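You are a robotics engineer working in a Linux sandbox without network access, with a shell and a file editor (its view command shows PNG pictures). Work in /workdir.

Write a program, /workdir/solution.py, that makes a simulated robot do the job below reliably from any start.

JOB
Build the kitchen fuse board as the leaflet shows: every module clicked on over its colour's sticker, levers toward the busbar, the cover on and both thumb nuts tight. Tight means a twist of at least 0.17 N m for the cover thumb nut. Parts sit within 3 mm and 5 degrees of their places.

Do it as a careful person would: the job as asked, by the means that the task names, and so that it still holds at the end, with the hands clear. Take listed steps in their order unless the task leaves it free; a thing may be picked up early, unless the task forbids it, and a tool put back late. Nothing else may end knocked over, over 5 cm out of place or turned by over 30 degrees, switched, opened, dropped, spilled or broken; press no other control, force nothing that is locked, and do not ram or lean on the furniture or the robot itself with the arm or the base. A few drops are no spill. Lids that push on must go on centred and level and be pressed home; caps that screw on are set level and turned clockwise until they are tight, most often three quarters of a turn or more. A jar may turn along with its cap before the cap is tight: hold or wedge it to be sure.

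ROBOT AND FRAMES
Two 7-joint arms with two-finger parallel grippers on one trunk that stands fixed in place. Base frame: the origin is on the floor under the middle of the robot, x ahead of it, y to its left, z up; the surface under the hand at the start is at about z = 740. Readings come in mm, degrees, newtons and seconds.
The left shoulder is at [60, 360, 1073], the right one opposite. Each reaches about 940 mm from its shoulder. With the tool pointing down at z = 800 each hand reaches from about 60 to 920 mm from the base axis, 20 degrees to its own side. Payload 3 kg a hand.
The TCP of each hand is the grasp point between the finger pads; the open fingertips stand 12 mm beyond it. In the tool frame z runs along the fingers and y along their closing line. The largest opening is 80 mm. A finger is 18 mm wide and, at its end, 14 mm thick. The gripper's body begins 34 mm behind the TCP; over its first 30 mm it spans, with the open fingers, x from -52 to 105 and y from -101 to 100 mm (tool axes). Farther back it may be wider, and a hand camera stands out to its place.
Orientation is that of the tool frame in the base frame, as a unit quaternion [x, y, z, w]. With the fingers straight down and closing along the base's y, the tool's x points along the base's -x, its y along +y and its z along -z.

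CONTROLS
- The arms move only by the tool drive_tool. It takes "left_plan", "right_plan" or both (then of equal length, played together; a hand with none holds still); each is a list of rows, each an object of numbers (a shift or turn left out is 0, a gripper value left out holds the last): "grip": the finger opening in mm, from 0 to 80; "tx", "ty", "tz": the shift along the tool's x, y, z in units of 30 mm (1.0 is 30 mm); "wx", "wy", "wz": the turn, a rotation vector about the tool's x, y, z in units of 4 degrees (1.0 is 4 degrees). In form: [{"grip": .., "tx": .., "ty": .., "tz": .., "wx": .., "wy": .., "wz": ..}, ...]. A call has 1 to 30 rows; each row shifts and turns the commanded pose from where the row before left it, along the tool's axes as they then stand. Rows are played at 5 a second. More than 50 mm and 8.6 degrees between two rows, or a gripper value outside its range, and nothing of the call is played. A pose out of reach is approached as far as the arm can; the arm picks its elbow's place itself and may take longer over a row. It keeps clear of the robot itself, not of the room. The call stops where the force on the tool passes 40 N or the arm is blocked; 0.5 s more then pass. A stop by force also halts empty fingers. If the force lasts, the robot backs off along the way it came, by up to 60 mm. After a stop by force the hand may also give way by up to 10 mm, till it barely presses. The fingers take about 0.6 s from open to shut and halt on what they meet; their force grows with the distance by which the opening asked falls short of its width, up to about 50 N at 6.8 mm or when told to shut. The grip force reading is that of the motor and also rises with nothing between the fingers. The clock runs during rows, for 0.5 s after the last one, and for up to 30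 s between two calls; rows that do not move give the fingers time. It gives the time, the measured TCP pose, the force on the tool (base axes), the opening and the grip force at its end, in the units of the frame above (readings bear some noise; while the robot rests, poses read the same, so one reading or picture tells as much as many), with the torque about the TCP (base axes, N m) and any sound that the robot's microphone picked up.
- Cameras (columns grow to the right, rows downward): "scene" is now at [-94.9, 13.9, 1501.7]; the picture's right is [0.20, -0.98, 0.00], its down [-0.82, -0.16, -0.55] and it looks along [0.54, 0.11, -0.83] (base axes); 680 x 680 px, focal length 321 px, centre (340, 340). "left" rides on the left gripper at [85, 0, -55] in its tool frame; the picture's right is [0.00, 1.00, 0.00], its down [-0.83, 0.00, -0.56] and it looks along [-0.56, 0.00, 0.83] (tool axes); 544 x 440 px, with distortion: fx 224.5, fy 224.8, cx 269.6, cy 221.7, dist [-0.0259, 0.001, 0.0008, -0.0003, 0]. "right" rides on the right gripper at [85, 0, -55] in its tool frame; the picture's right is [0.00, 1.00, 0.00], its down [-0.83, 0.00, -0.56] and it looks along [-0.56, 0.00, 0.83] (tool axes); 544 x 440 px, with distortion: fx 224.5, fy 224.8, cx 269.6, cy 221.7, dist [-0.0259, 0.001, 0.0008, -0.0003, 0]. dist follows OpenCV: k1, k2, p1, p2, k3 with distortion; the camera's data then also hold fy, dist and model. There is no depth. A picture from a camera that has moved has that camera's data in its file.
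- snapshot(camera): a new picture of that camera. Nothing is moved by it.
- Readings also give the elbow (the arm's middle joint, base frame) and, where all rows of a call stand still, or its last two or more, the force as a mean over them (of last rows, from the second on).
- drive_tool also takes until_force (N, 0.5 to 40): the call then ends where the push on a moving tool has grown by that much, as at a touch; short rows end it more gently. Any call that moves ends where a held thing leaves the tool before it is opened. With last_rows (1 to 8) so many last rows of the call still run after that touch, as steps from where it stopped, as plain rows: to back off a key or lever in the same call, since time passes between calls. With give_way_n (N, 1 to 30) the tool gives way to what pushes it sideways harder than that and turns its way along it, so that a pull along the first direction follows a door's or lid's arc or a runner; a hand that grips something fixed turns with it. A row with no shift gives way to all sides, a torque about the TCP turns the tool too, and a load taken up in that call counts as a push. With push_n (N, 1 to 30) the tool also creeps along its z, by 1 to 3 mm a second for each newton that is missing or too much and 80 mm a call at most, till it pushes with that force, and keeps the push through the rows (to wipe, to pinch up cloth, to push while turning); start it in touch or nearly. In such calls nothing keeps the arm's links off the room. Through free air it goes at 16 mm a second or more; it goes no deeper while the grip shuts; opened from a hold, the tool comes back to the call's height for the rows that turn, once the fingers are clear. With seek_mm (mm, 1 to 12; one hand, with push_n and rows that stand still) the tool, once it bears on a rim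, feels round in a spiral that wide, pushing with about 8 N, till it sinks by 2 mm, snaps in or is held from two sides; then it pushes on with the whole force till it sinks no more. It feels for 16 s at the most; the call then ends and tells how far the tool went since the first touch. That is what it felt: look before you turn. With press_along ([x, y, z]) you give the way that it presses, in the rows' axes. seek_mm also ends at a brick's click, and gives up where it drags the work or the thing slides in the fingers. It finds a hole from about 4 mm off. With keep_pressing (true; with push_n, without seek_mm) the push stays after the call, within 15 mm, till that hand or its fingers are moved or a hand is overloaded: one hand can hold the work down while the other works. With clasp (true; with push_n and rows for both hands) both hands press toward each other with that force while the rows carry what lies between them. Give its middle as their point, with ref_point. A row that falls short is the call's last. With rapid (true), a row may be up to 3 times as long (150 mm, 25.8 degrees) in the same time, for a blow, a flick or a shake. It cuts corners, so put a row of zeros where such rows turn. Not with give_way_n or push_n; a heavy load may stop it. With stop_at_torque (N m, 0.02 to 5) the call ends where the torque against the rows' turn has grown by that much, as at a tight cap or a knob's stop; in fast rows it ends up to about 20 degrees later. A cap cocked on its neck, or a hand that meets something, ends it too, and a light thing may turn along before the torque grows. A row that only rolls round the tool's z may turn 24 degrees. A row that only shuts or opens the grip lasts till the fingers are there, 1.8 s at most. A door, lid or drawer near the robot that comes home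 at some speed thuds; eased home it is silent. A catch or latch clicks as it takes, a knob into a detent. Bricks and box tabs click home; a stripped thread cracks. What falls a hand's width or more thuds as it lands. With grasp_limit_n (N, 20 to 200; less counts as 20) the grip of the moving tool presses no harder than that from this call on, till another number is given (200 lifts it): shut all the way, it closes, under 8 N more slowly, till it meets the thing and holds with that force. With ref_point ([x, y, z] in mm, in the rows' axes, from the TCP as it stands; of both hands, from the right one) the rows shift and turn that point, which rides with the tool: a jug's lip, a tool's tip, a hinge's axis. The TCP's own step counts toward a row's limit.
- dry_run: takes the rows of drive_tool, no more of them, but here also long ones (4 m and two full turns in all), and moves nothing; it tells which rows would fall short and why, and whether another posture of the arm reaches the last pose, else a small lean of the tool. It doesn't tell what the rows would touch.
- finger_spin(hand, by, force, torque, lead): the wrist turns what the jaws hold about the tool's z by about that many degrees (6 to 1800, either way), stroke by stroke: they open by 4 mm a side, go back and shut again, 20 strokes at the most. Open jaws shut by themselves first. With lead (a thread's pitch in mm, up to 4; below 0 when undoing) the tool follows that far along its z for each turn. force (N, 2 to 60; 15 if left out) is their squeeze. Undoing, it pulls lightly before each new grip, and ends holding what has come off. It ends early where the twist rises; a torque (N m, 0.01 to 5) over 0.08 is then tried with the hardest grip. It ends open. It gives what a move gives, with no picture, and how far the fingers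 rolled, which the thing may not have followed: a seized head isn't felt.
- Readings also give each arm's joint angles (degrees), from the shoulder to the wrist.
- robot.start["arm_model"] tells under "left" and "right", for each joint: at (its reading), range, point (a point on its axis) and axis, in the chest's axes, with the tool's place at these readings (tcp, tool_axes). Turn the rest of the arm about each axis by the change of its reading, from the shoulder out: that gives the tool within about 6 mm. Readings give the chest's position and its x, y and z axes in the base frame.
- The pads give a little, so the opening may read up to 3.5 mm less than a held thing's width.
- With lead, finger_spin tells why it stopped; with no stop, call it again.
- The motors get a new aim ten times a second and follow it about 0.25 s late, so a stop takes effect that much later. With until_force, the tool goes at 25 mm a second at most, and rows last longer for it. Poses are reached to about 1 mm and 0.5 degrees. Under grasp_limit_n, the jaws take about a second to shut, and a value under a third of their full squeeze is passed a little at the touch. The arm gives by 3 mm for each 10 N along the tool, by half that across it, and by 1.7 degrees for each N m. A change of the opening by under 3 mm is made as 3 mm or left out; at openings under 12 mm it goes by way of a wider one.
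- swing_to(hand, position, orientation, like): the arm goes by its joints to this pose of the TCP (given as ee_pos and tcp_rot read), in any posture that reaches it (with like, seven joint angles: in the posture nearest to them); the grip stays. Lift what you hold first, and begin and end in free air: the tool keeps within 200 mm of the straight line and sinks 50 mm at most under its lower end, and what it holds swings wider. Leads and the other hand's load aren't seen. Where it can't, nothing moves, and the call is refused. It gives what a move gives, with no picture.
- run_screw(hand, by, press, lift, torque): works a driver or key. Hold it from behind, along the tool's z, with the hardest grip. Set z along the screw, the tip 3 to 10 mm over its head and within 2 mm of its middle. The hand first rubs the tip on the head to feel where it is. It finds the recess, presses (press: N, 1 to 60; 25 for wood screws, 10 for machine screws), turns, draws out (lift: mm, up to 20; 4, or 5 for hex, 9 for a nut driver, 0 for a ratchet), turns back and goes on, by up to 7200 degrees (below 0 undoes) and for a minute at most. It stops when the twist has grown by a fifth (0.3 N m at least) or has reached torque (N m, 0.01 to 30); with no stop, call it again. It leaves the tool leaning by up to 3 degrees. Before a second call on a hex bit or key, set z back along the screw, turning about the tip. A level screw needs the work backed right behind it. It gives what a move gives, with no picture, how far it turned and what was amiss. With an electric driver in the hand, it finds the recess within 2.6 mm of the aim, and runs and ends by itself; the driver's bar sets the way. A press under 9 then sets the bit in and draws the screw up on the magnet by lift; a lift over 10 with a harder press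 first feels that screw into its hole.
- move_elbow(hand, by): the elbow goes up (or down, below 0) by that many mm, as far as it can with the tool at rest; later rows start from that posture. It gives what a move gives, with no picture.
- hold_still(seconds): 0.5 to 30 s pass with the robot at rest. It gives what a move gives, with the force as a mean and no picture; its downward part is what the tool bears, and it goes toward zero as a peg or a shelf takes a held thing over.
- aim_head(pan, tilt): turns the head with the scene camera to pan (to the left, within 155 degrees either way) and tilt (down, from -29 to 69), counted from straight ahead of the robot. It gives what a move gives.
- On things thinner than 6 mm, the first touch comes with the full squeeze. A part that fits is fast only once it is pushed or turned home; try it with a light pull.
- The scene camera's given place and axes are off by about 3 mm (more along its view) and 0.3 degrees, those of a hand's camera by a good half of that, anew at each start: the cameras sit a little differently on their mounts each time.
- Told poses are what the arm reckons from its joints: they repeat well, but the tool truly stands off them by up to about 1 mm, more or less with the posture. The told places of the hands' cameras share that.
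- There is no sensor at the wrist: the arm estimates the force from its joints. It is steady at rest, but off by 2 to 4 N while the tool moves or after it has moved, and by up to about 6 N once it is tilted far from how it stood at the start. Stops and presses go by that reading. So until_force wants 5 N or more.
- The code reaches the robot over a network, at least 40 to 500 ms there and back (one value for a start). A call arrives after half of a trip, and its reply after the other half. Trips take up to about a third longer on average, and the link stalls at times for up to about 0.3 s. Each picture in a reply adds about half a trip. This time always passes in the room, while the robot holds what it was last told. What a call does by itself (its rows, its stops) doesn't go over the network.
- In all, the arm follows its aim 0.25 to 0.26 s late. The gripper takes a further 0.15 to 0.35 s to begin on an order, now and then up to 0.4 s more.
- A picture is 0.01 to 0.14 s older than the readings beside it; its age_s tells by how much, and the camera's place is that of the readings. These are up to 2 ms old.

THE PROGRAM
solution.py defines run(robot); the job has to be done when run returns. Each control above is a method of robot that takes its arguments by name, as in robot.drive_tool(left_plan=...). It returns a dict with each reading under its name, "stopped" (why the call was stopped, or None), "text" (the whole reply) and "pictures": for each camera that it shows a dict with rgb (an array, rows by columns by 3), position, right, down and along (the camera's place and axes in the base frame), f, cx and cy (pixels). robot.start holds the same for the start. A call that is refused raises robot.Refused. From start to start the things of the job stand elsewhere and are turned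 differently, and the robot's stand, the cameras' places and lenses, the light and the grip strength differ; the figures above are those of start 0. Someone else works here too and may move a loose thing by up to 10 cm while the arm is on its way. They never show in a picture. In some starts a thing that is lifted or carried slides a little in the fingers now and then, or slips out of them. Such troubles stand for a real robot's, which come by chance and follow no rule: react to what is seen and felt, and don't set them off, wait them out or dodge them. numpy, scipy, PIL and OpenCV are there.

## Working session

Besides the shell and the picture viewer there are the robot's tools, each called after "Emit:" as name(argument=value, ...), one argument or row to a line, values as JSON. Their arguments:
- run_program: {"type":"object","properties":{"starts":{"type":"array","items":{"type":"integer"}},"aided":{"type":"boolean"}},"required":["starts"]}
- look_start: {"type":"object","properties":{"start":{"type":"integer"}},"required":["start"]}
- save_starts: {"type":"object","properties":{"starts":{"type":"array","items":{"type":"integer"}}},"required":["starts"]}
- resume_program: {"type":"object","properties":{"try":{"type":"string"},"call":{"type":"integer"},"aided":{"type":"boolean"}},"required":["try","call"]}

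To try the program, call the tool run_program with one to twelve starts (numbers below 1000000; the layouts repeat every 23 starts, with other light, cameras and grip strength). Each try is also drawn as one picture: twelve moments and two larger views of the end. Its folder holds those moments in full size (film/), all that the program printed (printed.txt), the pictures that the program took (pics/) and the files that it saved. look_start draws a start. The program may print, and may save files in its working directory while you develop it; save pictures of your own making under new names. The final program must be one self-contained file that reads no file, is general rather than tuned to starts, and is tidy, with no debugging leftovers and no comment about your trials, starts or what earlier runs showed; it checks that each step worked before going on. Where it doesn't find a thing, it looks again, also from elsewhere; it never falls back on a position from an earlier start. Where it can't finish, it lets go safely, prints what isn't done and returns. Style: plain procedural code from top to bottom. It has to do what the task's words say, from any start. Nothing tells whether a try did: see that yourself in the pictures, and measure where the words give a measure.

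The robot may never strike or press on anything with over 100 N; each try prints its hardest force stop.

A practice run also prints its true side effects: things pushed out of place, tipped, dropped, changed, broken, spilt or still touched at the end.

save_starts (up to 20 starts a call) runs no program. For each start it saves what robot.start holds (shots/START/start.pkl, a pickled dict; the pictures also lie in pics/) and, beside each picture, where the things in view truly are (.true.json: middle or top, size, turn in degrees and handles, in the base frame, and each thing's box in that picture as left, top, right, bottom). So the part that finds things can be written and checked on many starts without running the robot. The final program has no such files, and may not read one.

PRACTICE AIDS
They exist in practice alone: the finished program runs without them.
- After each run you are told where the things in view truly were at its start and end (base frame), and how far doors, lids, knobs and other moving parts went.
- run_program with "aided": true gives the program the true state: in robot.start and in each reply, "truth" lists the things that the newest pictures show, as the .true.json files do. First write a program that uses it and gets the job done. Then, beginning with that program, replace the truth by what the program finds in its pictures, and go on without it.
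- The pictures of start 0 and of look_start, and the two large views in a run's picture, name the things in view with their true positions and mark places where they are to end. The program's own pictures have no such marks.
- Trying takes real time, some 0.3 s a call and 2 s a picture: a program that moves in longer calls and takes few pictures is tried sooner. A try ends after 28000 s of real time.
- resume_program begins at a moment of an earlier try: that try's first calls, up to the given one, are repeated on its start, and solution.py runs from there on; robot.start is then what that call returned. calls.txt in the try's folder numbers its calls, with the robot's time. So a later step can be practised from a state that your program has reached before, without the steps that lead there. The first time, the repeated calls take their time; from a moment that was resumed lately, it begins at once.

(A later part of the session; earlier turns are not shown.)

```bash
cd /workdir; cat src/30_vision.py src/35_search.py
```

```text
# ---------------------------------------------------------------- pictures and fitting models to them

def project(view, points):
    """Pixel places and depths."""
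    local = (points - view['camera'][:3, 3]) @ view['camera'][:3, :3]
    depth = np.maximum(local[..., 2:], 1.0)
    return local[..., :2] / depth * view['focal'] + view['centre'], depth[..., 0]


def sample(image, pixels, method=cv2.INTER_LINEAR):
    """Image values at a rows x columns array of pixel places."""
    return cv2.remap(image, pixels.astype(np.float32), None, method, borderMode=cv2.BORDER_REPLICATE)


def make_view(picture, hand, tcp, gap):
    """An undistorted picture with the poses of its camera and of the tool that carries it."""
    focal, centre = picture['f'], np.array([picture['cx'], picture['cy']]) - 0.5
    lens = np.array([[focal, 0, centre[0]], [0, picture.get('fy', focal), centre[1]], [0, 0, 1]])
    maps = cv2.initUndistortRectifyMap(lens, np.array(picture.get('dist', np.zeros(5))), None,
                                       np.array([[focal, 0, centre[0]], [0, focal, centre[1]], [0, 0, 1]]),
                                       picture['rgb'].shape[1::-1], cv2.CV_32FC1)
    axes = Rotation.from_matrix(np.array([picture[axis] for axis in ('right', 'down', 'along')]).T).as_matrix()
    tool = frame(tcp)
    tool[:3, :3] = axes @ JOB['mounts'][hand][:3, :3].T
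    return {'image': cv2.remap(np.ascontiguousarray(picture['rgb']), *maps, cv2.INTER_CUBIC), 'focal': focal, 'centre': centre,
            'hand': hand, 'gap': gap, 'tool': tool, 'camera': tool @ JOB['mounts'][hand]}


def edge_offsets(view, pixels, normals, blur):
    """How far along its normal the picture's edge lies from each pixel place, and how sure that is (0 to 1)."""
    if 'smooth' not in view:
        view['smooth'] = cv2.GaussianBlur(255 * (view['image'] / np.float32(255)) ** 0.75, (0, 0), 0.5).astype(np.float16)
    steps = np.arange(-int(2.5 * blur + 2), int(2.5 * blur + 2) + 0.1, 0.5)
    across = pixels[:, None] + steps[:, None] * normals[:, None]
    smooth = view['smooth'].astype(np.float32)
    profile = sum(sample(smooth, across + aside * normals[:, None, ::-1] * [1, -1], cv2.INTER_CUBIC) for aside in (-1, 0, 1)) / 3
    slope = np.linalg.norm(profile[:, 2:] - profile[:, :-2], axis=2)
    before, peak, after = slope[:, :-2], slope[:, 1:-1], slope[:, 2:]
    strength = np.where((peak > before) & (peak >= after) & (peak > 4), peak / (peak + 18), 0)
    place = steps[2:-2] + np.clip(0.25 * (before - after) / np.minimum(before - 2 * peak + after, -1e-6), -0.5, 0.5)
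    weight = strength * np.exp(-0.5 * (place / blur) ** 2)
    return (weight * place).sum(1) / (weight.sum(1) + 1e-9), weight.max(1)


def in_sight(view, points, things):
    """Which points the camera sees past the hand and the given things."""
    pixels, depth = project(view, points)
    eye = view['camera'][:3, 3]
    seen = (depth > 25) & (pixels > 5).all(1) & (pixels < [view['image'].shape[1] - 6, BODY_ROW]).all(1)
    screens = [(view['tool'], grown(finger_boxes(view['gap']), 1.2))]
    screens += [(thing['pose'], grown(MODELS[thing['kind']]['boxes'], -0.1)) for thing in things]
    for pose, boxes in screens:
        inward = np.linalg.inv(pose)
        local, bounds = apply(inward, points), np.array([[boxes[:, 0].min(0), boxes[:, 1].max(0)]])
        rays = apply(inward, [eye]) - local
        near = np.flatnonzero(seen & crosses(local, rays, bounds))
        seen[near] = ~crosses(local[near], rays[near], boxes)
    return seen


def showing_edges(view, thing, others):
    """The edges that a picture can show: of black things only the outline."""
    model = MODELS[thing['kind']]
    seen = in_sight(view, apply(thing['pose'], model['edges']), [thing, *others])
    if thing['kind'] in ('grommet', 'nut'):
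        eye = apply(np.linalg.inv(thing['pose']), [view['camera'][:3, 3]])
        brass = (thing['kind'] == 'nut') & (np.hypot(*model['edges'][:, :2].T) < 6)
        seen &= brass | ~crosses(model['edges'], model['edges'] - eye, grown(model['boxes'], -0.4))
    return seen


def edge_terms(view, points, directions, centre, blur):
    """Offsets of the picture's edges, their weights, and how the model's edges move with a shift or a turn about centre."""
    pixels, depth = project(view, points)
    along = project(view, points + 0.1 * directions)[0] - pixels
    length = np.linalg.norm(along, axis=1, keepdims=True) + 1e-9
    normals = along[:, ::-1] * [1, -1] / length
    offsets, weights = edge_offsets(view, pixels, normals, blur)
    gradient = np.c_[normals * view['focal'], -((pixels - view['centre']) * normals).sum(1)] / depth[:, None] @ view['camera'][:3, :3].T
    return offsets, weights, np.minimum(1, length[:, 0] * 15), np.c_[gradient, np.radians(np.cross(points - centre, gradient))]


def fit(thing, views, freedom, others=(), blurs=(3, 2, 1.5, 1, 0.7, 0.7), axes=np.eye(3)):
    """The thing with its pose drawn onto the edges in the views. freedom: expected shifts and turns, along and about axes."""
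    model, pose = MODELS[thing['kind']], thing['pose']
    centre = apply(pose, [model['middle']])[0]
    basis = np.kron(np.eye(2), axes) * freedom
    change, normal, sharpness = np.zeros(6), np.eye(6), 0.0
    for count, blur in enumerate(blurs):
        points, directions = apply(pose, model['edges']), model['directions'] @ pose[:3, :3].T
        if count % 3 == 0:
            sights = [showing_edges(view, dict(thing, pose=pose), others) for view in views]
        normal, pull, found, sought = np.eye(6), -change, 0.0, 1e-9
        for view, seen in zip(views, sights):
            if seen.sum() > 4:
                offsets, weights, shares, rates = edge_terms(view, points[seen], directions[seen], centre, blur)
                found, sought = found + weights @ shares, sought + shares.sum()
                rates = rates @ basis
                weighted = rates.T * weights * shares / max(blur, 0.7) ** 2
                normal, pull = normal + weighted @ rates, pull + weighted @ offsets
        change = change + np.linalg.solve(normal, pull)
        step = basis @ change
        pose = frame(centre + step[:3], step[3:]) @ frame(-centre) @ thing['pose']
        sharpness = found / sought
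    return dict(thing, pose=pose, sharpness=sharpness, samples=sought, doubt=np.sqrt(np.diag(np.linalg.inv(normal))) * freedom)


def edge_support(view, points, directions, moves):
    """For each of the moves (poses in the base frame), how well the moved edges lie on edges of the picture (0 to 1)."""
    smooth = cv2.GaussianBlur(255 * (view['image'] / np.float32(255)) ** 0.75, (0, 0), 0.8)
    across, down = (cv2.Sobel(smooth, -1, *order) / 8 for order in ((1, 0), (0, 1)))
    tensor = np.dstack([(across * across).sum(2), 2 * (across * down).sum(2), (down * down).sum(2)])
    along = project(view, points + 0.1 * directions)[0] - project(view, points)[0]
    length = np.linalg.norm(along, axis=1) + 1e-9
    x, y = along[:, 1] / length, -along[:, 0] / length
    shares, support = np.minimum(1, 15 * length), []
    for first in range(0, len(moves), 1000):
        values = sample(tensor, project(view, apply(moves[first:first + 1000], points))[0])
        slope = np.sqrt(np.maximum((values * np.float32(np.c_[x * x, x * y, y * y])).sum(2), 0))
        support.append(slope / (slope + 10) @ shares / shares.sum())
    return np.concatenate(support)


def likely_poses(thing, view, others, axes, spans, count):
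    """Poses from which to fit a thing that may have moved. spans: the shifts and turns to try, along and about the axes."""
    model, seen = MODELS[thing['kind']], showing_edges(view, thing, others)
    if seen.sum() < 10:
        return []
    seen = np.flatnonzero(seen)[::seen.sum() // 200 + 1]
    steps = np.stack(np.meshgrid(*spans, indexing='ij'), -1).reshape(-1, 6)
    moves, centre = np.tile(np.eye(4), (len(steps), 1, 1)), centre_of(thing)
    moves[:, :3, :3] = Rotation.from_rotvec(steps[:, 3:] @ axes.T, degrees=True).as_matrix()
    moves[:, :3, 3] = centre + steps[:, :3] @ axes.T - moves[:, :3, :3] @ centre
    support = edge_support(view, apply(thing['pose'], model['edges'][seen]), model['directions'][seen] @ thing['pose'][:3, :3].T, moves)
    steps[:, 3:] *= np.radians(model['radius'])
    poses = []
    for _ in range(count):
        best = support.argmax()
        poses.append(moves[best] @ thing['pose'])
        support[np.linalg.norm(steps - steps[best], axis=1) < 3] = 0
    return poses


def calibrate(view):
    """How the camera really sits on the hand, from the open fingers' edges in its picture."""
    share = np.linspace(0, 1, 10)[:, None]
    ends = np.array(FINGER_EDGES, float) + [0, view['gap'] / 2, 0]
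    ends = np.concatenate([ends, ends * [1, -1, 1]])
    points = apply(view['tool'], (ends[:, :1] * (1 - share) + ends[:, 1:] * share).reshape(-1, 3))
    directions = np.repeat(ends[:, 1] - ends[:, 0], 10, 0) @ view['tool'][:3, :3].T
    directions /= np.linalg.norm(directions, axis=1, keepdims=True)
    grey = cv2.GaussianBlur(view['image'].astype(np.float32).mean(2), (0, 0), 1)
    slopes = np.dstack([cv2.Sobel(grey, -1, 0, 1), -cv2.Sobel(grey, -1, 1, 0)]) / 8
    along = project(view, points + 0.1 * directions)[0] - project(view, points)[0]
    shifts = np.stack(np.meshgrid(*[np.arange(-7, 7.1, 0.7)] * 3), -1).reshape(-1, 3)
    slope = abs((sample(slopes, project(view, points + shifts[:, None])[0]) * along).sum(2)) / np.linalg.norm(along, axis=1)
    shift = shifts[(slope / (slope + 8)).mean(1).argmax()]
    for blur in (1.5, 1, 1, 0.7, 0.7):
        offsets, weights, _, rates = edge_terms(view, points + shift, directions, 0, blur)
        weighted = rates[:, :3].T * weights
        shift = shift + np.linalg.solve(weighted @ rates[:, :3] + 0.1 * np.eye(3), weighted @ offsets)
    return -shift @ view['tool'][:3, :3]

# ---------------------------------------------------------------- finding things

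def chroma(image):
    logs = np.log(image.astype(np.float32) + 12)
    return logs[..., ::2] - logs[..., 1:2]


def ground_grid(low, high, step):
    return np.stack(np.meshgrid(np.arange(low[0], high[0], step), np.arange(low[1], high[1], step), [JOB['table']]), -1)[:, :, 0]


def balance(hand, views):
    """Learns how white and the table look in this hand's camera."""
    ground = ground_grid((220, -250), (900, 250), 6).reshape(-1, 3)
    pixels = np.concatenate([view['image'][tuple(project(view, ground[in_sight(view, ground, [])])[0].astype(int).T[::-1])]
                             for view in views if view['hand'] == hand])
    tints = chroma(pixels)
    level = np.where(pixels.max(1) < 248, pixels.min(1), 0)
    white = np.median(tints[level >= np.percentile(level, 93)], 0)
    table = np.median(tints[np.linalg.norm(tints - white, axis=1) > 0.12], 0)
    for _ in range(3):
        table = tints[np.linalg.norm(tints - table, axis=1) < 0.07].mean(0)
    JOB['tints'][hand] = white, table - white


def like(tints, hue, shares, width, leeway=0.0):
    """How near the tints are to some share of the hue. With leeway, warmer or cooler light matters less."""
    squeeze = np.float32(np.eye(2) - leeway * np.outer(WARMTH, WARMTH))
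    tints, hue = tints @ squeeze, np.float32(hue) @ squeeze
    share = np.clip(tints @ hue / (hue @ hue), *shares)
    return np.exp(-0.5 * ((tints - share[..., None] * hue) ** 2).sum(2) / width ** 2)


def memberships(view):
    """For each pixel, how much it looks like each of COLOURS (0 to 255)."""
    if 'colours' not in view:
        white, table = JOB['tints'][view['hand']]
        image = cv2.GaussianBlur(view['image'], (0, 0), 0.6)
        tint, level = chroma(image) - white, image.max(2).astype(np.float32)
        strength = np.linalg.norm(tint, axis=2)

        tabletop, plain = like(tint, table, (0.75, 1.6), 0.065, 0.6), like(tint, table, (-0.2, 0.1), 0.07, 0.5)
        level /= np.median(level[tabletop > 0.5]) if (tabletop > 0.5).mean() > 0.03 else 0.6 * np.median(level)
        layers = [tabletop * (1 - plain) * np.clip(level * 8 - 0.8, 0, 1), plain * np.clip(level * 2 - 0.7, 0, 1),
                  plain * np.clip(level * 4 - 0.8, 0, 1) * np.clip(2.6 - level, 0.4, 1),
                  like(tint, table, (-0.4, 0.2), 0.14) * np.clip(2.0 - level * 2, 0.15, 1)]
        layers += [like(tint, HUES[name], (0.4, 1.5), 0.04 + 0.16 * strength) * np.clip(strength * 8 - 0.8, 0, 1) * (1 - tabletop)
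                   for name in COLOURS[4:]]
        view['colours'] = (255 * np.dstack(layers)).astype(np.uint8)
    return view['colours']


def open_pixels(view):
    """For each pixel the cosine of its ray against straight down, and 0 where the hand is in the way."""
    rows, columns = np.indices(view['image'].shape[:2])
    rays = np.dstack([(columns - view['centre'][0]) / view['focal'], (rows - view['centre'][1]) / view['focal'], 0 * rows + 1])
    steep = np.clip(-rays @ view['camera'][2, :3] / np.linalg.norm(rays, axis=2), 0, 1).astype(np.float32)
    steep[BODY_ROW:] = 0
    for box in grown(finger_boxes(view['gap']), 1.5):
        outline = project(view, apply(view['tool'], corners(box)))[0]
        cv2.fillConvexPoly(steep, cv2.convexHull(outline.astype(np.int32)), 0)
    return steep


def plane_picture(view, image, low, size, step, height):
    """The image as it falls on a level grid at that height over the table."""
    to_camera = np.linalg.inv(view['camera'])[:3] @ np.array([[step, 0, low[0]], [0, step, low[1]], [0, 0, JOB['table'] + height], [0, 0, 1]])
    lens = np.array([[view['focal'], 0, view['centre'][0]], [0, view['focal'], view['centre'][1]], [0, 0, 1]])
    return cv2.warpPerspective(image, lens @ to_camera, size, flags=cv2.INTER_LINEAR | cv2.WARP_INVERSE_MAP)


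def colour_volume(views, low, high):
    """How well the views agree on each colour, at each place over a patch of the table."""
    size = tuple(int(n) for n in np.ceil((np.array(high) - low) / CELL))
    layered = []
    for view in views:
        weight = open_pixels(view) ** 4
        stack = (np.dstack([memberships(view), np.full(weight.shape, 255, np.uint8)]) * weight[..., None]).astype(np.uint8)
        layered.append([np.ascontiguousarray(stack[..., k:k + 4]) for k in (0, 4, 8)])
    volume = np.zeros((LAYERS, size[1], size[0], len(COLOURS)), np.uint8)
    for layer in range(LAYERS):
        total = np.zeros((size[1], size[0], 12), np.uint16)
        for view, images in zip(views, layered):
            total += np.dstack([plane_picture(view, image, low, size, CELL, layer * LAYER) for image in images])
        volume[layer] = total[..., :-1] * (255 / (total[..., -1:] + np.float32(8)))
    return {'values': volume, 'low': np.array(low, float)}


def resting(kind, turn):
    """The pose of a thing that is turned so and rests on the plane z = 0, with its middle over the origin."""
    pose = frame(turn=turn) @ frame(-MODELS[kind]['middle'])
    return raised(pose, -apply(pose, corners(MODELS[kind]['boxes']))[:, 2].min())


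def turns_near(thing):
    """The six ways of resting, the nearest to the thing's pose first."""
    return sorted(UPRIGHT + SIDES + ENDS + TOP, key=lambda turn: -frame(turn=turn)[2, :3] @ thing['pose'][2, :3])


def turn_of(thing):
    return turns_near(thing)[0]


def over_table(pose, boxes):
    return apply(pose, corners(boxes))[:, 2].min() - JOB['table']


def rests_flat(thing):
    """Whether the thing stands on the table alone, on one of its six sides."""
    squarely = abs(thing['pose'][2, :3]).max() > np.cos(np.radians(5))
    return squarely and abs(over_table(thing['pose'], MODELS[thing['kind']]['boxes'])) < 4


def level(thing):
    """The thing's pose without the small errors of height and tilt that pictures leave."""
    rest = resting(thing['kind'], turn_of(thing))
    turn = thing['pose'] @ np.linalg.inv(rest)
    return flat(*centre_of(thing)[:2], JOB['table'], np.degrees(np.arctan2(turn[1, 0], turn[0, 0]))) @ rest


def from_above(model, pose, half):
    """Heights and colours of a thing at that pose, on a millimetre grid about the origin."""
    steps = np.arange(-half, half) + 0.5
    heights, paints = np.zeros((2, 2 * half, 2 * half), np.uint8)
    for row, y in enumerate(steps):
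        starts = apply(np.linalg.inv(pose), np.c_[steps, 0 * steps + y, 0 * steps + 200])
        enter, leave = passage(starts, -pose[2, :3], model['boxes'])
        tops = np.where(enter < leave, 200 - enter + 0.001 * np.arange(enter.shape[1]), 0)
        heights[row], paints[row] = tops.max(1).round(), model['colours'][tops.argmax(1)] * tops.any(1)
    return heights, paints


def template(kind, turn):
    """Points on a resting thing's top with their colours, and points just beside it that must not have those colours."""
    model = MODELS[kind]
    if turn not in model.setdefault('templates', {}):
        pose, half = resting(kind, turn), int(model['radius']) + 10
        heights, paints = from_above(model, pose, half)
        points, colours, weights, anchor = [], [], [], None
        for paint in sorted(set(paints.ravel()) - {0}, key=lambda c: (c > 3, (paints == c).sum() if c > 3 else -int(c))):
            mask = (paints == paint).astype(np.uint8)
            depth = cv2.distanceTransform(mask, cv2.DIST_L2, 3)
            tops = cv2.dilate(heights * mask, np.ones((11, 11), np.uint8))
            beside = (tops > 0) & (cv2.dilate(mask, np.ones((5, 5), np.uint8)) == 0) & (heights <= tops + 1)
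            for area, levels, sign in ((depth >= min(1.9, depth.max()), heights, 1.0), (beside, tops, -0.7)):
                rows, columns = np.nonzero(area)
                count = int(np.clip(mask.sum() ** 0.5, 6, 40))
                chosen = np.random.default_rng(0).permutation(len(rows))[:count]
                points += [(columns[k] + 0.5 - half, rows[k] + 0.5 - half, levels[rows[k], columns[k]]) for k in chosen]
                colours += [paint] * len(chosen)
                weights += [sign * count ** -0.4] * len(chosen)
            if anchor is None or paint > 3 and depth.max() > 1.8:
                row, column = np.unravel_index(depth.argmax(), depth.shape)
                anchor = np.array([column + 0.5 - half, row + 0.5 - half, 0]), int(round(heights[row, column] / LAYER)), paint
        rows, columns = np.nonzero(abs(cv2.distanceTransform((paints == 0).astype(np.uint8), cv2.DIST_L2, 3) - 7) < 1)
        chosen = np.random.default_rng(0).permutation(len(rows))[:16]
        points += [(columns[k] + 0.5 - half, rows[k] + 0.5 - half, min(8, heights.max())) for k in chosen]
        colours += [0] * len(chosen)
        weights = np.float32(weights + [0.4 * np.clip(weights, 0, None).sum() / len(chosen)] * len(chosen))
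        model['templates'][turn] = (np.array(points) - anchor[0], np.array(colours), weights / weights.clip(0).sum() / 255,
                                    frame(-anchor[0]) @ pose, anchor[1:])
    return model['templates'][turn]


def proposals(volume, kind, turn, allowed, count):
    """The best places for a thing resting that way."""
    points, colours, weights, pose, (layer, paint) = template(kind, turn)
    values = volume['values']
    likeness = (values[min(layer, LAYERS - 1), :, :, paint] * allowed).ravel()
    cells = np.argsort(-likeness.astype(int), kind='stable')[:6000 if paint <= 3 else 1500]
    cells = cells[likeness[cells] > 25].astype(np.int32)
    rows, columns = np.divmod(cells, values.shape[2])
    period = 360 if turn not in UPRIGHT else 1 if kind == 'nut' else 180 if kind in TWO_WAY else 360
    yaws = np.arange(0, period, min(10, 220 / MODELS[kind]['radius']))
    scores = np.zeros((len(yaws), len(cells)), np.float32)
    for k, yaw in enumerate(yaws):
        x, y, z = np.round(apply(flat(0, 0, 0, yaw), points) / [CELL, CELL, LAYER]).astype(np.int32).T
        offsets = (((np.minimum(z, LAYERS - 1) * values.shape[1] + y) * values.shape[2] + x) * len(COLOURS) + colours).astype(np.int32)
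        scores[k] = values.take(cells[:, None] * len(COLOURS) + offsets, mode='clip') @ weights
    found, visits = [], np.zeros(len(cells))
    while len(found) < count and scores.size and scores.max() > 0.1:
        k, cell = np.unravel_index(scores.argmax(), scores.shape)
        x, y = volume['low'] + CELL * np.array([columns[cell], rows[cell]])
        found.append({'kind': kind, 'pose': flat(x, y, JOB['table'], yaws[k]) @ pose, 'match': float(scores[k, cell])})
        near = np.hypot(rows - rows[cell], columns - columns[cell]) < 6
        visits += near
        scores[np.ix_(abs(wrap(yaws - yaws[k])) < 35, near)] = 0
        scores[:, visits >= (2 if kind == 'grommet' else 4)] = 0
    return found


def colour_match(thing, views, others):
    """How well the faces that the views show have the model's colours (0 to 1)."""
    model = MODELS[thing['kind']]
    points, normals = apply(thing['pose'], model['faces'][::3]), model['normals'][::3] @ thing['pose'][:3, :3].T
    sums, areas = np.zeros((2, len(COLOURS)))
    for view in views:
        rays = view['camera'][:3, 3] - points
        facing = (normals * rays).sum(1) / np.linalg.norm(rays, axis=1)
        seen = np.flatnonzero(facing > 0.2)
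        seen = seen[in_sight(view, points[seen], [thing, *others])]
        columns, rows = np.round(project(view, points[seen])[0]).astype(int).T
        paints = model['paints'][::3][seen]
        shaded = np.where(paints == 1, 2, paints)
        likeness = np.maximum(memberships(view)[rows, columns, paints], memberships(view)[rows, columns, shaded]) / 255
        np.add.at(sums, paints, likeness * facing[seen])
        np.add.at(areas, paints, facing[seen])
    return (sums / (areas + 1e-9)) @ areas ** 0.4 / ((areas ** 0.4).sum() + 1e-9)


def centre_of(thing):
    return apply(thing['pose'], [MODELS[thing['kind']]['middle']])[0]


def nearby(point, things, distance):
    return [thing for thing in things if np.linalg.norm(centre_of(thing) - point) < distance + MODELS[thing['kind']]['radius']]


def overlaps(thing, others):
    """Whether the thing takes up room that another one has. Only one that leans may reach over a rim."""
    for other in nearby(centre_of(thing), others, MODELS[thing['kind']]['radius']):
        for one, two in ((thing, other), (other, thing)):
            model, boxes = MODELS[one['kind']], MODELS[two['kind']]['boxes']
            points = apply(np.linalg.inv(two['pose']) @ one['pose'], (model['faces'] - 2.5 * model['normals'])[::5])
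            if rests_flat(one) and rests_flat(two):
                boxes = np.array([[boxes[:, 0].min(0), boxes[:, 1].max(0)]])
            if (holder(points, grown(boxes, -1.0)) >= 0).mean() > 0.08:
                return True
    return False


def best_views(views, thing, count):
    points = apply(thing['pose'], MODELS[thing['kind']]['edges'][::12])
    merit = [in_sight(view, points, []).mean() / np.linalg.norm(view['camera'][:3, 3] - centre_of(thing)) ** 2 for view in views]
    return [views[k] for k in np.argsort(merit)[::-1][:count]]


def ways_to_rest(kind):
    """The usual ways, and those that a fall may leave it in."""
    if kind in ('case', 'cover', 'nut'):
        return UPRIGHT, []
    count = 1 if kind in TWO_WAY else 2
    fallen, on_end = (ENDS, []) if kind == 'busbar' else (SIDES[:count], ENDS[:count])
    return UPRIGHT + fallen, on_end + [tuple(share * angle for angle in turn) for turn in fallen for share in LEANS]


def rated(thing, views, others, credit):
    """The thing, fitted to the views that show it best, with a merit for how well it fits."""
    chosen, around = best_views(views, thing, 5), nearby(centre_of(thing), others, 120)
    if not rests_flat(thing):
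        thing = fit(thing, chosen, np.array([3, 3, 2, 4, 4, 5]), around, blurs=(4, 3, 3, 2, 2, 1.5, 1, 0.7, 0.7))
    if rests_flat(thing):
        thing = fit(dict(thing, pose=level(thing)), chosen, np.array([3, 3, 0.3, 0.05, 0.05, 5]), around)
    else:
        credit *= 0.85 if abs(over_table(thing['pose'], MODELS[thing['kind']]['boxes'])) < 4 else 0.4
    thing['colour'] = colour_match(thing, chosen, around)
    return dict(thing, merit=credit * thing['match'] ** 0.5 * thing['colour'] * thing['sharpness'])


def candidates(volume, views, kind, others, free, count):
    """Places where a thing of that kind may be, fitted and rated. Falls are reckoned with only on looking again."""
    usual, after_fall = ways_to_rest(kind)
    tried = []
    for turn in usual:
        tried += [thing for thing in proposals(volume, kind, turn, free, 5 * count + 1) if not overlaps(thing, others)][:4 * count - 1]
    if JOB['things']:
        rims = cv2.dilate(free, np.ones((21, 21), np.uint8))
        fallen = [thing for turn in after_fall for thing in proposals(volume, kind, turn, rims, 2 * count) if not overlaps(thing, others)]
        tried += sorted(fallen, key=lambda thing: -thing['match'])[:4 * count + 3]
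    least = 0.35 * max((thing['match'] for thing in tried), default=0)
    return [rated(thing, views, others, 0.85 if kind == 'busbar' and turn_of(thing) not in UPRIGHT else 1)
            for thing in tried if thing['match'] > least]


def search(volume, views, kinds, trusted):
    """One thing for each of the kinds, as far as they are seen. Those trusted are also tried where they were."""
    found = []
    for group in SEARCH_ORDER:
        wanted, free = [kind for kind in kinds if kind in group], JOB['over table'].copy()
        if 'case' not in group:
            free &= 1 - cv2.morphologyEx((volume['values'][0, :, :, 0] < 50).astype(np.uint8), cv2.MORPH_OPEN, np.ones((50, 50), np.uint8))
        free[:, max(0, int((FARTHEST - volume['low'][0]) / CELL)):] = 0
        for other in found:
            cv2.fillConvexPoly(free, footprint(other, volume['low'], CELL), 0)
        fitted = [thing for kind in dict.fromkeys(wanted) for thing in candidates(volume, views, kind, found, free, wanted.count(kind))]
        fitted += [rated(thing, views, found, 1.15) for thing in trusted if thing['kind'] in wanted]
        JOB.setdefault('debug', []).extend(fitted)  #dev
        for thing in sorted(fitted, key=lambda thing: -thing['merit']):
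            if thing['kind'] in wanted and thing['merit'] > LEAST_MERIT and not overlaps(thing, found):
                wanted.remove(thing['kind'])
                found.append(thing)
    return found


def table_outline(volume):
    """The cells of the volume's grid that lie over the table."""
    top = cv2.morphologyEx((volume['values'][0, :, :, 0] > 128).astype(np.uint8), cv2.MORPH_OPEN, np.ones((7, 7), np.uint8))
    labels = cv2.connectedComponents(cv2.dilate(top, np.ones((21, 21), np.uint8)))[1] * top
    sizes = np.bincount(labels.ravel())[1:]
    large = np.isin(labels, np.flatnonzero(sizes > 0.1 * sizes.max()) + 1).astype(np.uint8)
    return cv2.fillConvexPoly(np.zeros_like(top), cv2.convexHull(cv2.findNonZero(large)), 1)
```

```bash
cd /workdir; cat src/40_arm.py src/50_obstacles.py
```

```text
# ---------------------------------------------------------------- arm kinematics

def forward(hand, joints):
    """Tool poses, joint axes and joint places for an array of joint readings."""
    model = JOB['arms'][hand]
    pose = np.tile(JOB['chest'], (len(joints), 1, 1))
    axes, places = [], []
    for k in range(7):
        axis, point = np.array(model['axis'][k]), np.array(model['point'][k])
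        axes.append(pose[:, :3, :3] @ axis)
        places.append(pose[:, :3, :3] @ point + pose[:, :3, 3])
        step = np.tile(np.eye(4), (len(joints), 1, 1))
        turn = np.outer(joints[:, k] - model['at'][k], axis / np.linalg.norm(axis))
        step[:, :3, :3] = Rotation.from_rotvec(turn, degrees=True).as_matrix()
        step[:, :3, 3] = point - step[:, :3, :3] @ point
        pose = pose @ step
    tool = np.eye(4)
    tool[:3, :3], tool[:3, 3] = np.array(model['tool_axes']).T, model['tcp']
    return pose @ tool, np.stack(axes, 1), np.stack(places, 1)


def bearing(hand, tool):
    offset = tool[..., :2, 3] - [SHOULDER[0], SIDE[hand] * SHOULDER[1]]
    return np.degrees(np.arctan2(offset[..., 1], offset[..., 0]))


def stretch(hand, tool):
    """How far from its shoulder the wrist has to be for the tool to have that pose."""
    offset = np.multiply(SHOULDER, (1, SIDE[hand], 1)) - apply(tool, [(0, 0, -207)])[0]
    along = offset @ tool[:3, 2]
    return np.hypot(along, np.sqrt(offset @ offset - along ** 2) - 88)


def inverse(hand, tools):
    """Elbow-up joint angles for an array of tool poses, and how easy each is (degrees to spare, below 0: out of reach)."""
    low, high = np.array(JOB['arms'][hand]['range']).T
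    low, high = np.maximum(low, EASY_LOW), np.minimum(high, EASY_HIGH)
    azimuth, yaw = bearing(hand, tools), yaw_pitch(tools)[0]
    joints = np.tile([0.0, 25, 0, 105, 0, 50, 0], (len(tools), 1))
    joints[:, 0] = -SIDE[hand] * azimuth
    middle = (low[6] + high[6]) / 2
    joints[:, 6] = middle + wrap(SIDE[hand] * (yaw - azimuth) - middle)
    for _ in range(25):
        pose, axes, places = forward(hand, joints)
        miss = np.c_[(tools[:, :3, 3] - pose[:, :3, 3]) / 300,
                     np.radians(rotation_vector(tools[:, :3, :3] @ np.swapaxes(pose[:, :3, :3], 1, 2)))]
        jacobian = np.concatenate([np.cross(axes, pose[:, None, :3, 3] - places) / 300, axes], 2)
        jacobian[:, 2] = 0
        normal = np.swapaxes(jacobian, 1, 2) @ jacobian + 0.002 * np.eye(6)
        step = np.degrees(jacobian @ np.linalg.solve(normal, miss[..., None]))[..., 0]
        joints = np.clip(joints + step * np.minimum(1, 20 / (abs(step).max(1, keepdims=True) + 1e-9)), low, high)
    spare = np.minimum(joints - low, high - joints).min(1)
    return joints, np.where(np.linalg.norm(miss, axis=1) < 0.005, spare, -1.0)


# ---------------------------------------------------------------- moving

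def call(control, **arguments):
    try:
        JOB['reply'] = getattr(JOB['robot'], control)(**arguments)
    except JOB['robot'].Refused as refusal:
        JOB['reply'] = dict(JOB['reply'], stopped='refused', text=str(refusal))
    JOB['sounds'] += ''.join(line for line in JOB['reply']['text'].splitlines() if line.startswith('heard'))
    log_call(control, arguments)  #dev


def tool_now(hand):
    pose = frame(JOB['reply'][hand + '_ee_pos'])
    pose[:3, :3] = Rotation.from_quat(JOB['reply'][hand + '_tcp_rot']).as_matrix()
    return pose


def joints_now(hand):
    return np.array(JOB['reply'][hand + '_joint angles'])


def opening(hand):
    return JOB['reply'][hand + '_opening']


def force_now(hand):
    return np.array(JOB['reply'][hand + '_contact_force'])


def rows_through(poses):
    rows = []
    for here, there in zip(poses, poses[1:]):
        step = np.linalg.inv(here) @ there
        values = np.r_[step[:3, 3] / 30, rotation_vector(step) / 4]
        rows.append(dict(zip(('tx', 'ty', 'tz', 'wx', 'wy', 'wz'), map(float, values))))
    return rows


def line(start, end, step=45.0, roll=None):
    """Poses along a straight line; roll is the turn about the vertical, where it is not the shortest."""
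    if roll is None:
        roll = wrap(yaw_pitch(end)[0] - yaw_pitch(start)[0])
    rest = rotation_vector(np.linalg.inv(flat(0, 0, 0, roll) @ start) @ end)
    shift = end[:3, 3] - start[:3, 3]
    count = int(max(1, np.ceil(np.linalg.norm(shift) / step), np.ceil(np.hypot(roll, np.linalg.norm(rest)) / 8.0)))
    poses = []
    for share in np.linspace(0, 1, count + 1):
        pose = flat(0, 0, 0, roll * share) @ start @ frame(turn=rest * share)
        pose[:3, 3] = start[:3, 3] + shift * share
        poses.append(pose)
    return poses


def drive(hand, poses, grip=None, **options):
    """Plays a path; True if it ran to its end."""
    rows = rows_through(poses)
    if grip is not None:
        rows[0]['grip'] = float(grip)
    for first in range(0, len(rows), 30):
        call('drive_tool', **{hand + '_plan': rows[first:first + 30]}, **options)
        if JOB['reply']['stopped'] or 'out of reach' in JOB['reply']['text']:
            return False
    return True


def move(hand, goal, step=45.0, **options):
    return drive(hand, line(tool_now(hand), goal, step), **options)


def set_grip(hand, width, **options):
    call('drive_tool', **{hand + '_plan': [{'grip': float(width)}]}, **options)


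def settle(hand, goal, within=0.7):
    """Aims at the goal again until the tool stands there."""
    for _ in range(4):
        if not move(hand, goal):
            return False
        if np.linalg.norm(tool_now(hand)[:3, 3] - goal[:3, 3]) < within:
            break
    return True


def lower(hand, goal, least, touch=6):
    """Lets the tool down to the least height over the goal, or until it bears; gives the height it got to."""
    rest, aim = force_now(hand)[2], tool_now(hand)[2, 3] - goal[2, 3]
    while aim > least and force_now(hand)[2] < rest + touch:
        step = max(4, 0.6 * (aim - least))
        aim = max(least, aim - step)
        if not move(hand, raised(goal, aim), step=min(5, step / 2), until_force=touch):
            break
    return tool_now(hand)[2, 3] - goal[2, 3]


def press(hand, most):
    """Pushes straight down, giving way sideways, until something snaps in or the force is reached; then eases off."""
    start, shift, snaps = tool_now(hand)[:3, 3], np.zeros(3), JOB['sounds'].count('snap')
    inward = -flat(0, 0, 0, bearing(hand, tool_now(hand)))[:2, 0]
    for _ in range(20):
        push = force_now(hand)
        note('     push', push, 'z %.1f' % (tool_now(hand)[2, 3] - start[2]))  #dev
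        if push[2] > most or JOB['sounds'].count('snap') > snaps:
            break
        depth = np.clip((most - push[2]) / 2.5, 0.8, 2.5)
        step = np.append(0.2 * depth * inward * (push[2] > 3) + np.clip(0.08 * push[:2], -1, 1), -depth)
        if not move(hand, frame(step) @ tool_now(hand)):
            return
        shift += step
    move(hand, frame(tool_now(hand)[:3, 3] - start - shift) @ tool_now(hand))


def swing(hand, goal, joints, straight):
    """Swings to the goal. Where the arm finds no way, it is led there in a straight line or along its joints' way."""
    quaternion = Rotation.from_matrix(goal[:3, :3]).as_quat()
    call('swing_to', hand=hand, position=goal[:3, 3].tolist(), orientation=quaternion.tolist(), like=joints.tolist())
    if JOB['reply']['stopped'] != 'refused':
        return not JOB['reply']['stopped']
    count = int(abs(joints - joints_now(hand)) @ [0.4, 0.4, 0.4, 0.3, 0.15, 0.15, 0.15]) + 2
    by_joints = forward(hand, np.linspace(joints_now(hand), joints, count))[0]
    note('swing refused', joints_now(hand), joints, count, straight)  #dev
    return drive(hand, line_to(hand, goal) if straight else by_joints) and move(hand, goal)


def line_to(hand, goal):
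    """Poses along a straight line to the goal, turning the way that keeps the wrist within its range."""
    start, joints = tool_now(hand), inverse(hand, goal[None])[0][0]
    expected = SIDE[hand] * (joints[6] - joints_now(hand)[6]) + bearing(hand, goal) - bearing(hand, start)
    return line(start, goal, roll=expected + wrap(yaw_pitch(goal)[0] - yaw_pitch(start)[0] - expected))


def move_both(goals):
    rows = {hand: rows_through(line_to(hand, goal)) for hand, goal in goals.items()}
    count = max(map(len, rows.values())) + 1
    rows = {hand: part + [{}] * (count - len(part)) for hand, part in rows.items()}
    for first in range(0, count, 30):
        call('drive_tool', **{hand + '_plan': part[first:first + 30] for hand, part in rows.items()})

# ---------------------------------------------------------------- what stands in the way

def footprint(thing, low, step):
    outline = (apply(thing['pose'], MODELS[thing['kind']]['edges'])[:, :2] - low) / step
    return cv2.convexHull(np.round(outline).astype(np.int32))


def top_of(thing):
    return apply(thing['pose'], MODELS[thing['kind']]['edges'])[:, 2].max() - JOB['table']


def behind_foot(points):
    """How far the points of the leaflet's footprint lie behind its foot, the long side toward the middle of the table."""
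    turns = np.radians(np.arange(360))
    ways = np.c_[np.cos(turns), np.sin(turns)]
    depths = points @ ways[ways @ (points.mean(0) - [550, 0]) > 0].T
    depths -= depths.min(0)
    return depths[:, depths.mean(0).argmin()]


def strangers(views, things, over_table):
    """Top points of all else that stands on the table: what no view sees past, apart from the known things."""
    step, low = 2 * CELL, np.array(AREA[0])
    over_table = over_table[::2, ::2]
    floors = []
    for view in views:
        floor = np.where(memberships(view)[..., 0] > 110, 1, 0).astype(np.uint8)
        floor = np.where(cv2.erode(floor, np.ones((2, 2), np.uint8)) > 0, 255, 0).astype(np.uint8)
        for thing in sorted(things, key=top_of):
            pixels, depth = project(view, apply(thing['pose'], corners(grown(MODELS[thing['kind']]['boxes'], 2))))
            if depth.min() > 30:
                shape = np.zeros_like(floor)
                for box in pixels.reshape(-1, 8, 2):
                    cv2.fillConvexPoly(shape, cv2.convexHull(box.astype(np.int32)), int(255 - top_of(thing)))
                floor = np.maximum(floor, shape)
        floors.append(floor * (open_pixels(view) > 0))
    heights = np.full(over_table.shape, TALLEST, np.float32)
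    for height in range(TALLEST - 10, -1, -10):
        votes = sum((plane_picture(view, floor, low, heights.shape[::-1], step, height) >= max(255 - height, 150)).astype(int)
                    for view, floor in zip(views, floors))
        heights[votes >= 2] = height
    known = np.zeros(heights.shape, np.uint8)
    for thing in sorted(things, key=top_of):
        cv2.fillConvexPoly(known, footprint(thing, low, step), int(top_of(thing)) + 20)
    heights[(heights <= cv2.dilate(known, np.ones((9, 9), np.uint8))) | (cv2.erode(over_table, np.ones((5, 5), np.uint8)) == 0)] = 0
    heights = cv2.dilate(cv2.morphologyEx(heights, cv2.MORPH_OPEN, np.ones((3, 3), np.uint8)), np.ones((2, 2), np.uint8))
    rows, columns = np.nonzero(heights)
    points = np.c_[low[0] + columns * step, low[1] + rows * step, heights[rows, columns]]
    labels = cv2.connectedComponents((heights > 0).astype(np.uint8))[1][rows, columns]
    leaflet = labels == np.bincount(labels, points[:, 2], 1).argmax()
    if leaflet.sum() * step ** 2 > 40000:
        points[leaflet, 2] = np.minimum(points[leaflet, 2], 20 + LEAFLET_SLOPE * behind_foot(points[leaflet, :2]))
    return points + [0, 0, JOB['table']]


def top_points(thing):
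    model = MODELS[thing['kind']]
    return apply(thing['pose'], np.concatenate([model['edges'], model['faces'][model['normals'] @ thing['pose'][2, :3] > 0.5]]))


def others_than(*things):
    return [other for other in JOB['things'] if all(other['number'] != thing['number'] for thing in things)]


def obstacles(things):
    """Points that stand for columns down to the table."""
    return np.concatenate([JOB['strangers'], *map(top_points, things)])


def clearance(pose, boxes, points, most=MARGINS[0]):
    """By how much the boxes, let down from above to that pose, miss the points."""
    extent = apply(pose, corners(grown(boxes, most)))
    low, high = extent.min(0), extent.max(0)
    points = points[(points[:, 2] > low[2]) & (points[:, 0] > low[0]) & (points[:, 0] < high[0])]
    local = apply(np.linalg.inv(pose), points[(points[:, 1] > low[1]) & (points[:, 1] < high[1])])
    for margin in MARGINS:
        if margin <= most:
            local = local[crosses(local, -pose[2, :3], grown(boxes, margin), 1000)]
            if not len(local):
                return margin
    return 0


def hand_clearance(tool, gap, points):
    body = clearance(tool, body_boxes(), points)
    return min(body, clearance(tool, finger_boxes(gap), points)) if body > 0.6 else 0


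def arm_clearance(hand, joints, points):
    """By how much wrist and forearm, as a chain of balls, miss the table and the points."""
    tool, axes, places = (part[0] for part in forward(hand, joints[None]))
    elbow, wrist = places[3], places[5]
    balls = [(tool[:3, 3] - 200 * tool[:3, 2], 58), (wrist + 70 * axes[5], 58), (wrist - 70 * axes[5], 58), (wrist, 62)]
    balls += [(wrist + share * (elbow - wrist), 85) for share in (0.3, 0.55, 0.8, 1.0)]
    least = np.inf
    for centre, radius in balls:
        near = points[points[:, 2] > centre[2] - radius - 30] - centre
        near[:, 2] = np.minimum(near[:, 2], 0)
        least = min(least, centre[2] - JOB['table'] - radius, np.linalg.norm(near, axis=1).min(initial=np.inf) - radius)
    return least


def free_spots(points, radius):
    """Open places on the table, the roomiest first."""
    low = np.array(AREA[0])
    free = JOB['over table'].copy()
    cells = np.round((points[:, :2] - low) / CELL).astype(int)
    cells = cells[((cells >= 0) & (cells < free.shape[::-1])).all(1)]
    inland = cv2.distanceTransform(np.pad(free, 1), cv2.DIST_L2, 5)[1:-1, 1:-1] * CELL
    free[:] = 1
    free[cells[:, 1], cells[:, 0]] = 0
    room = np.minimum(cv2.distanceTransform(free, cv2.DIST_L2, 5) * CELL, 130) * (inland > radius + 25)
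    rows, columns = np.indices(room.shape)
    x, y = low[0] + columns * CELL, low[1] + rows * CELL
    worth = np.where((room > radius + 12) & (x < 820), room - 0.15 * np.hypot(x - 480, y) + 100, 0)
    spots = []
    while len(spots) < 12 and worth.max() > 0:
        best = np.unravel_index(worth.argmax(), worth.shape)
        spots.append((x[best], y[best], room[best]))
        worth[np.hypot(x - x[best], y - y[best]) < 60] = 0
    return spots
```

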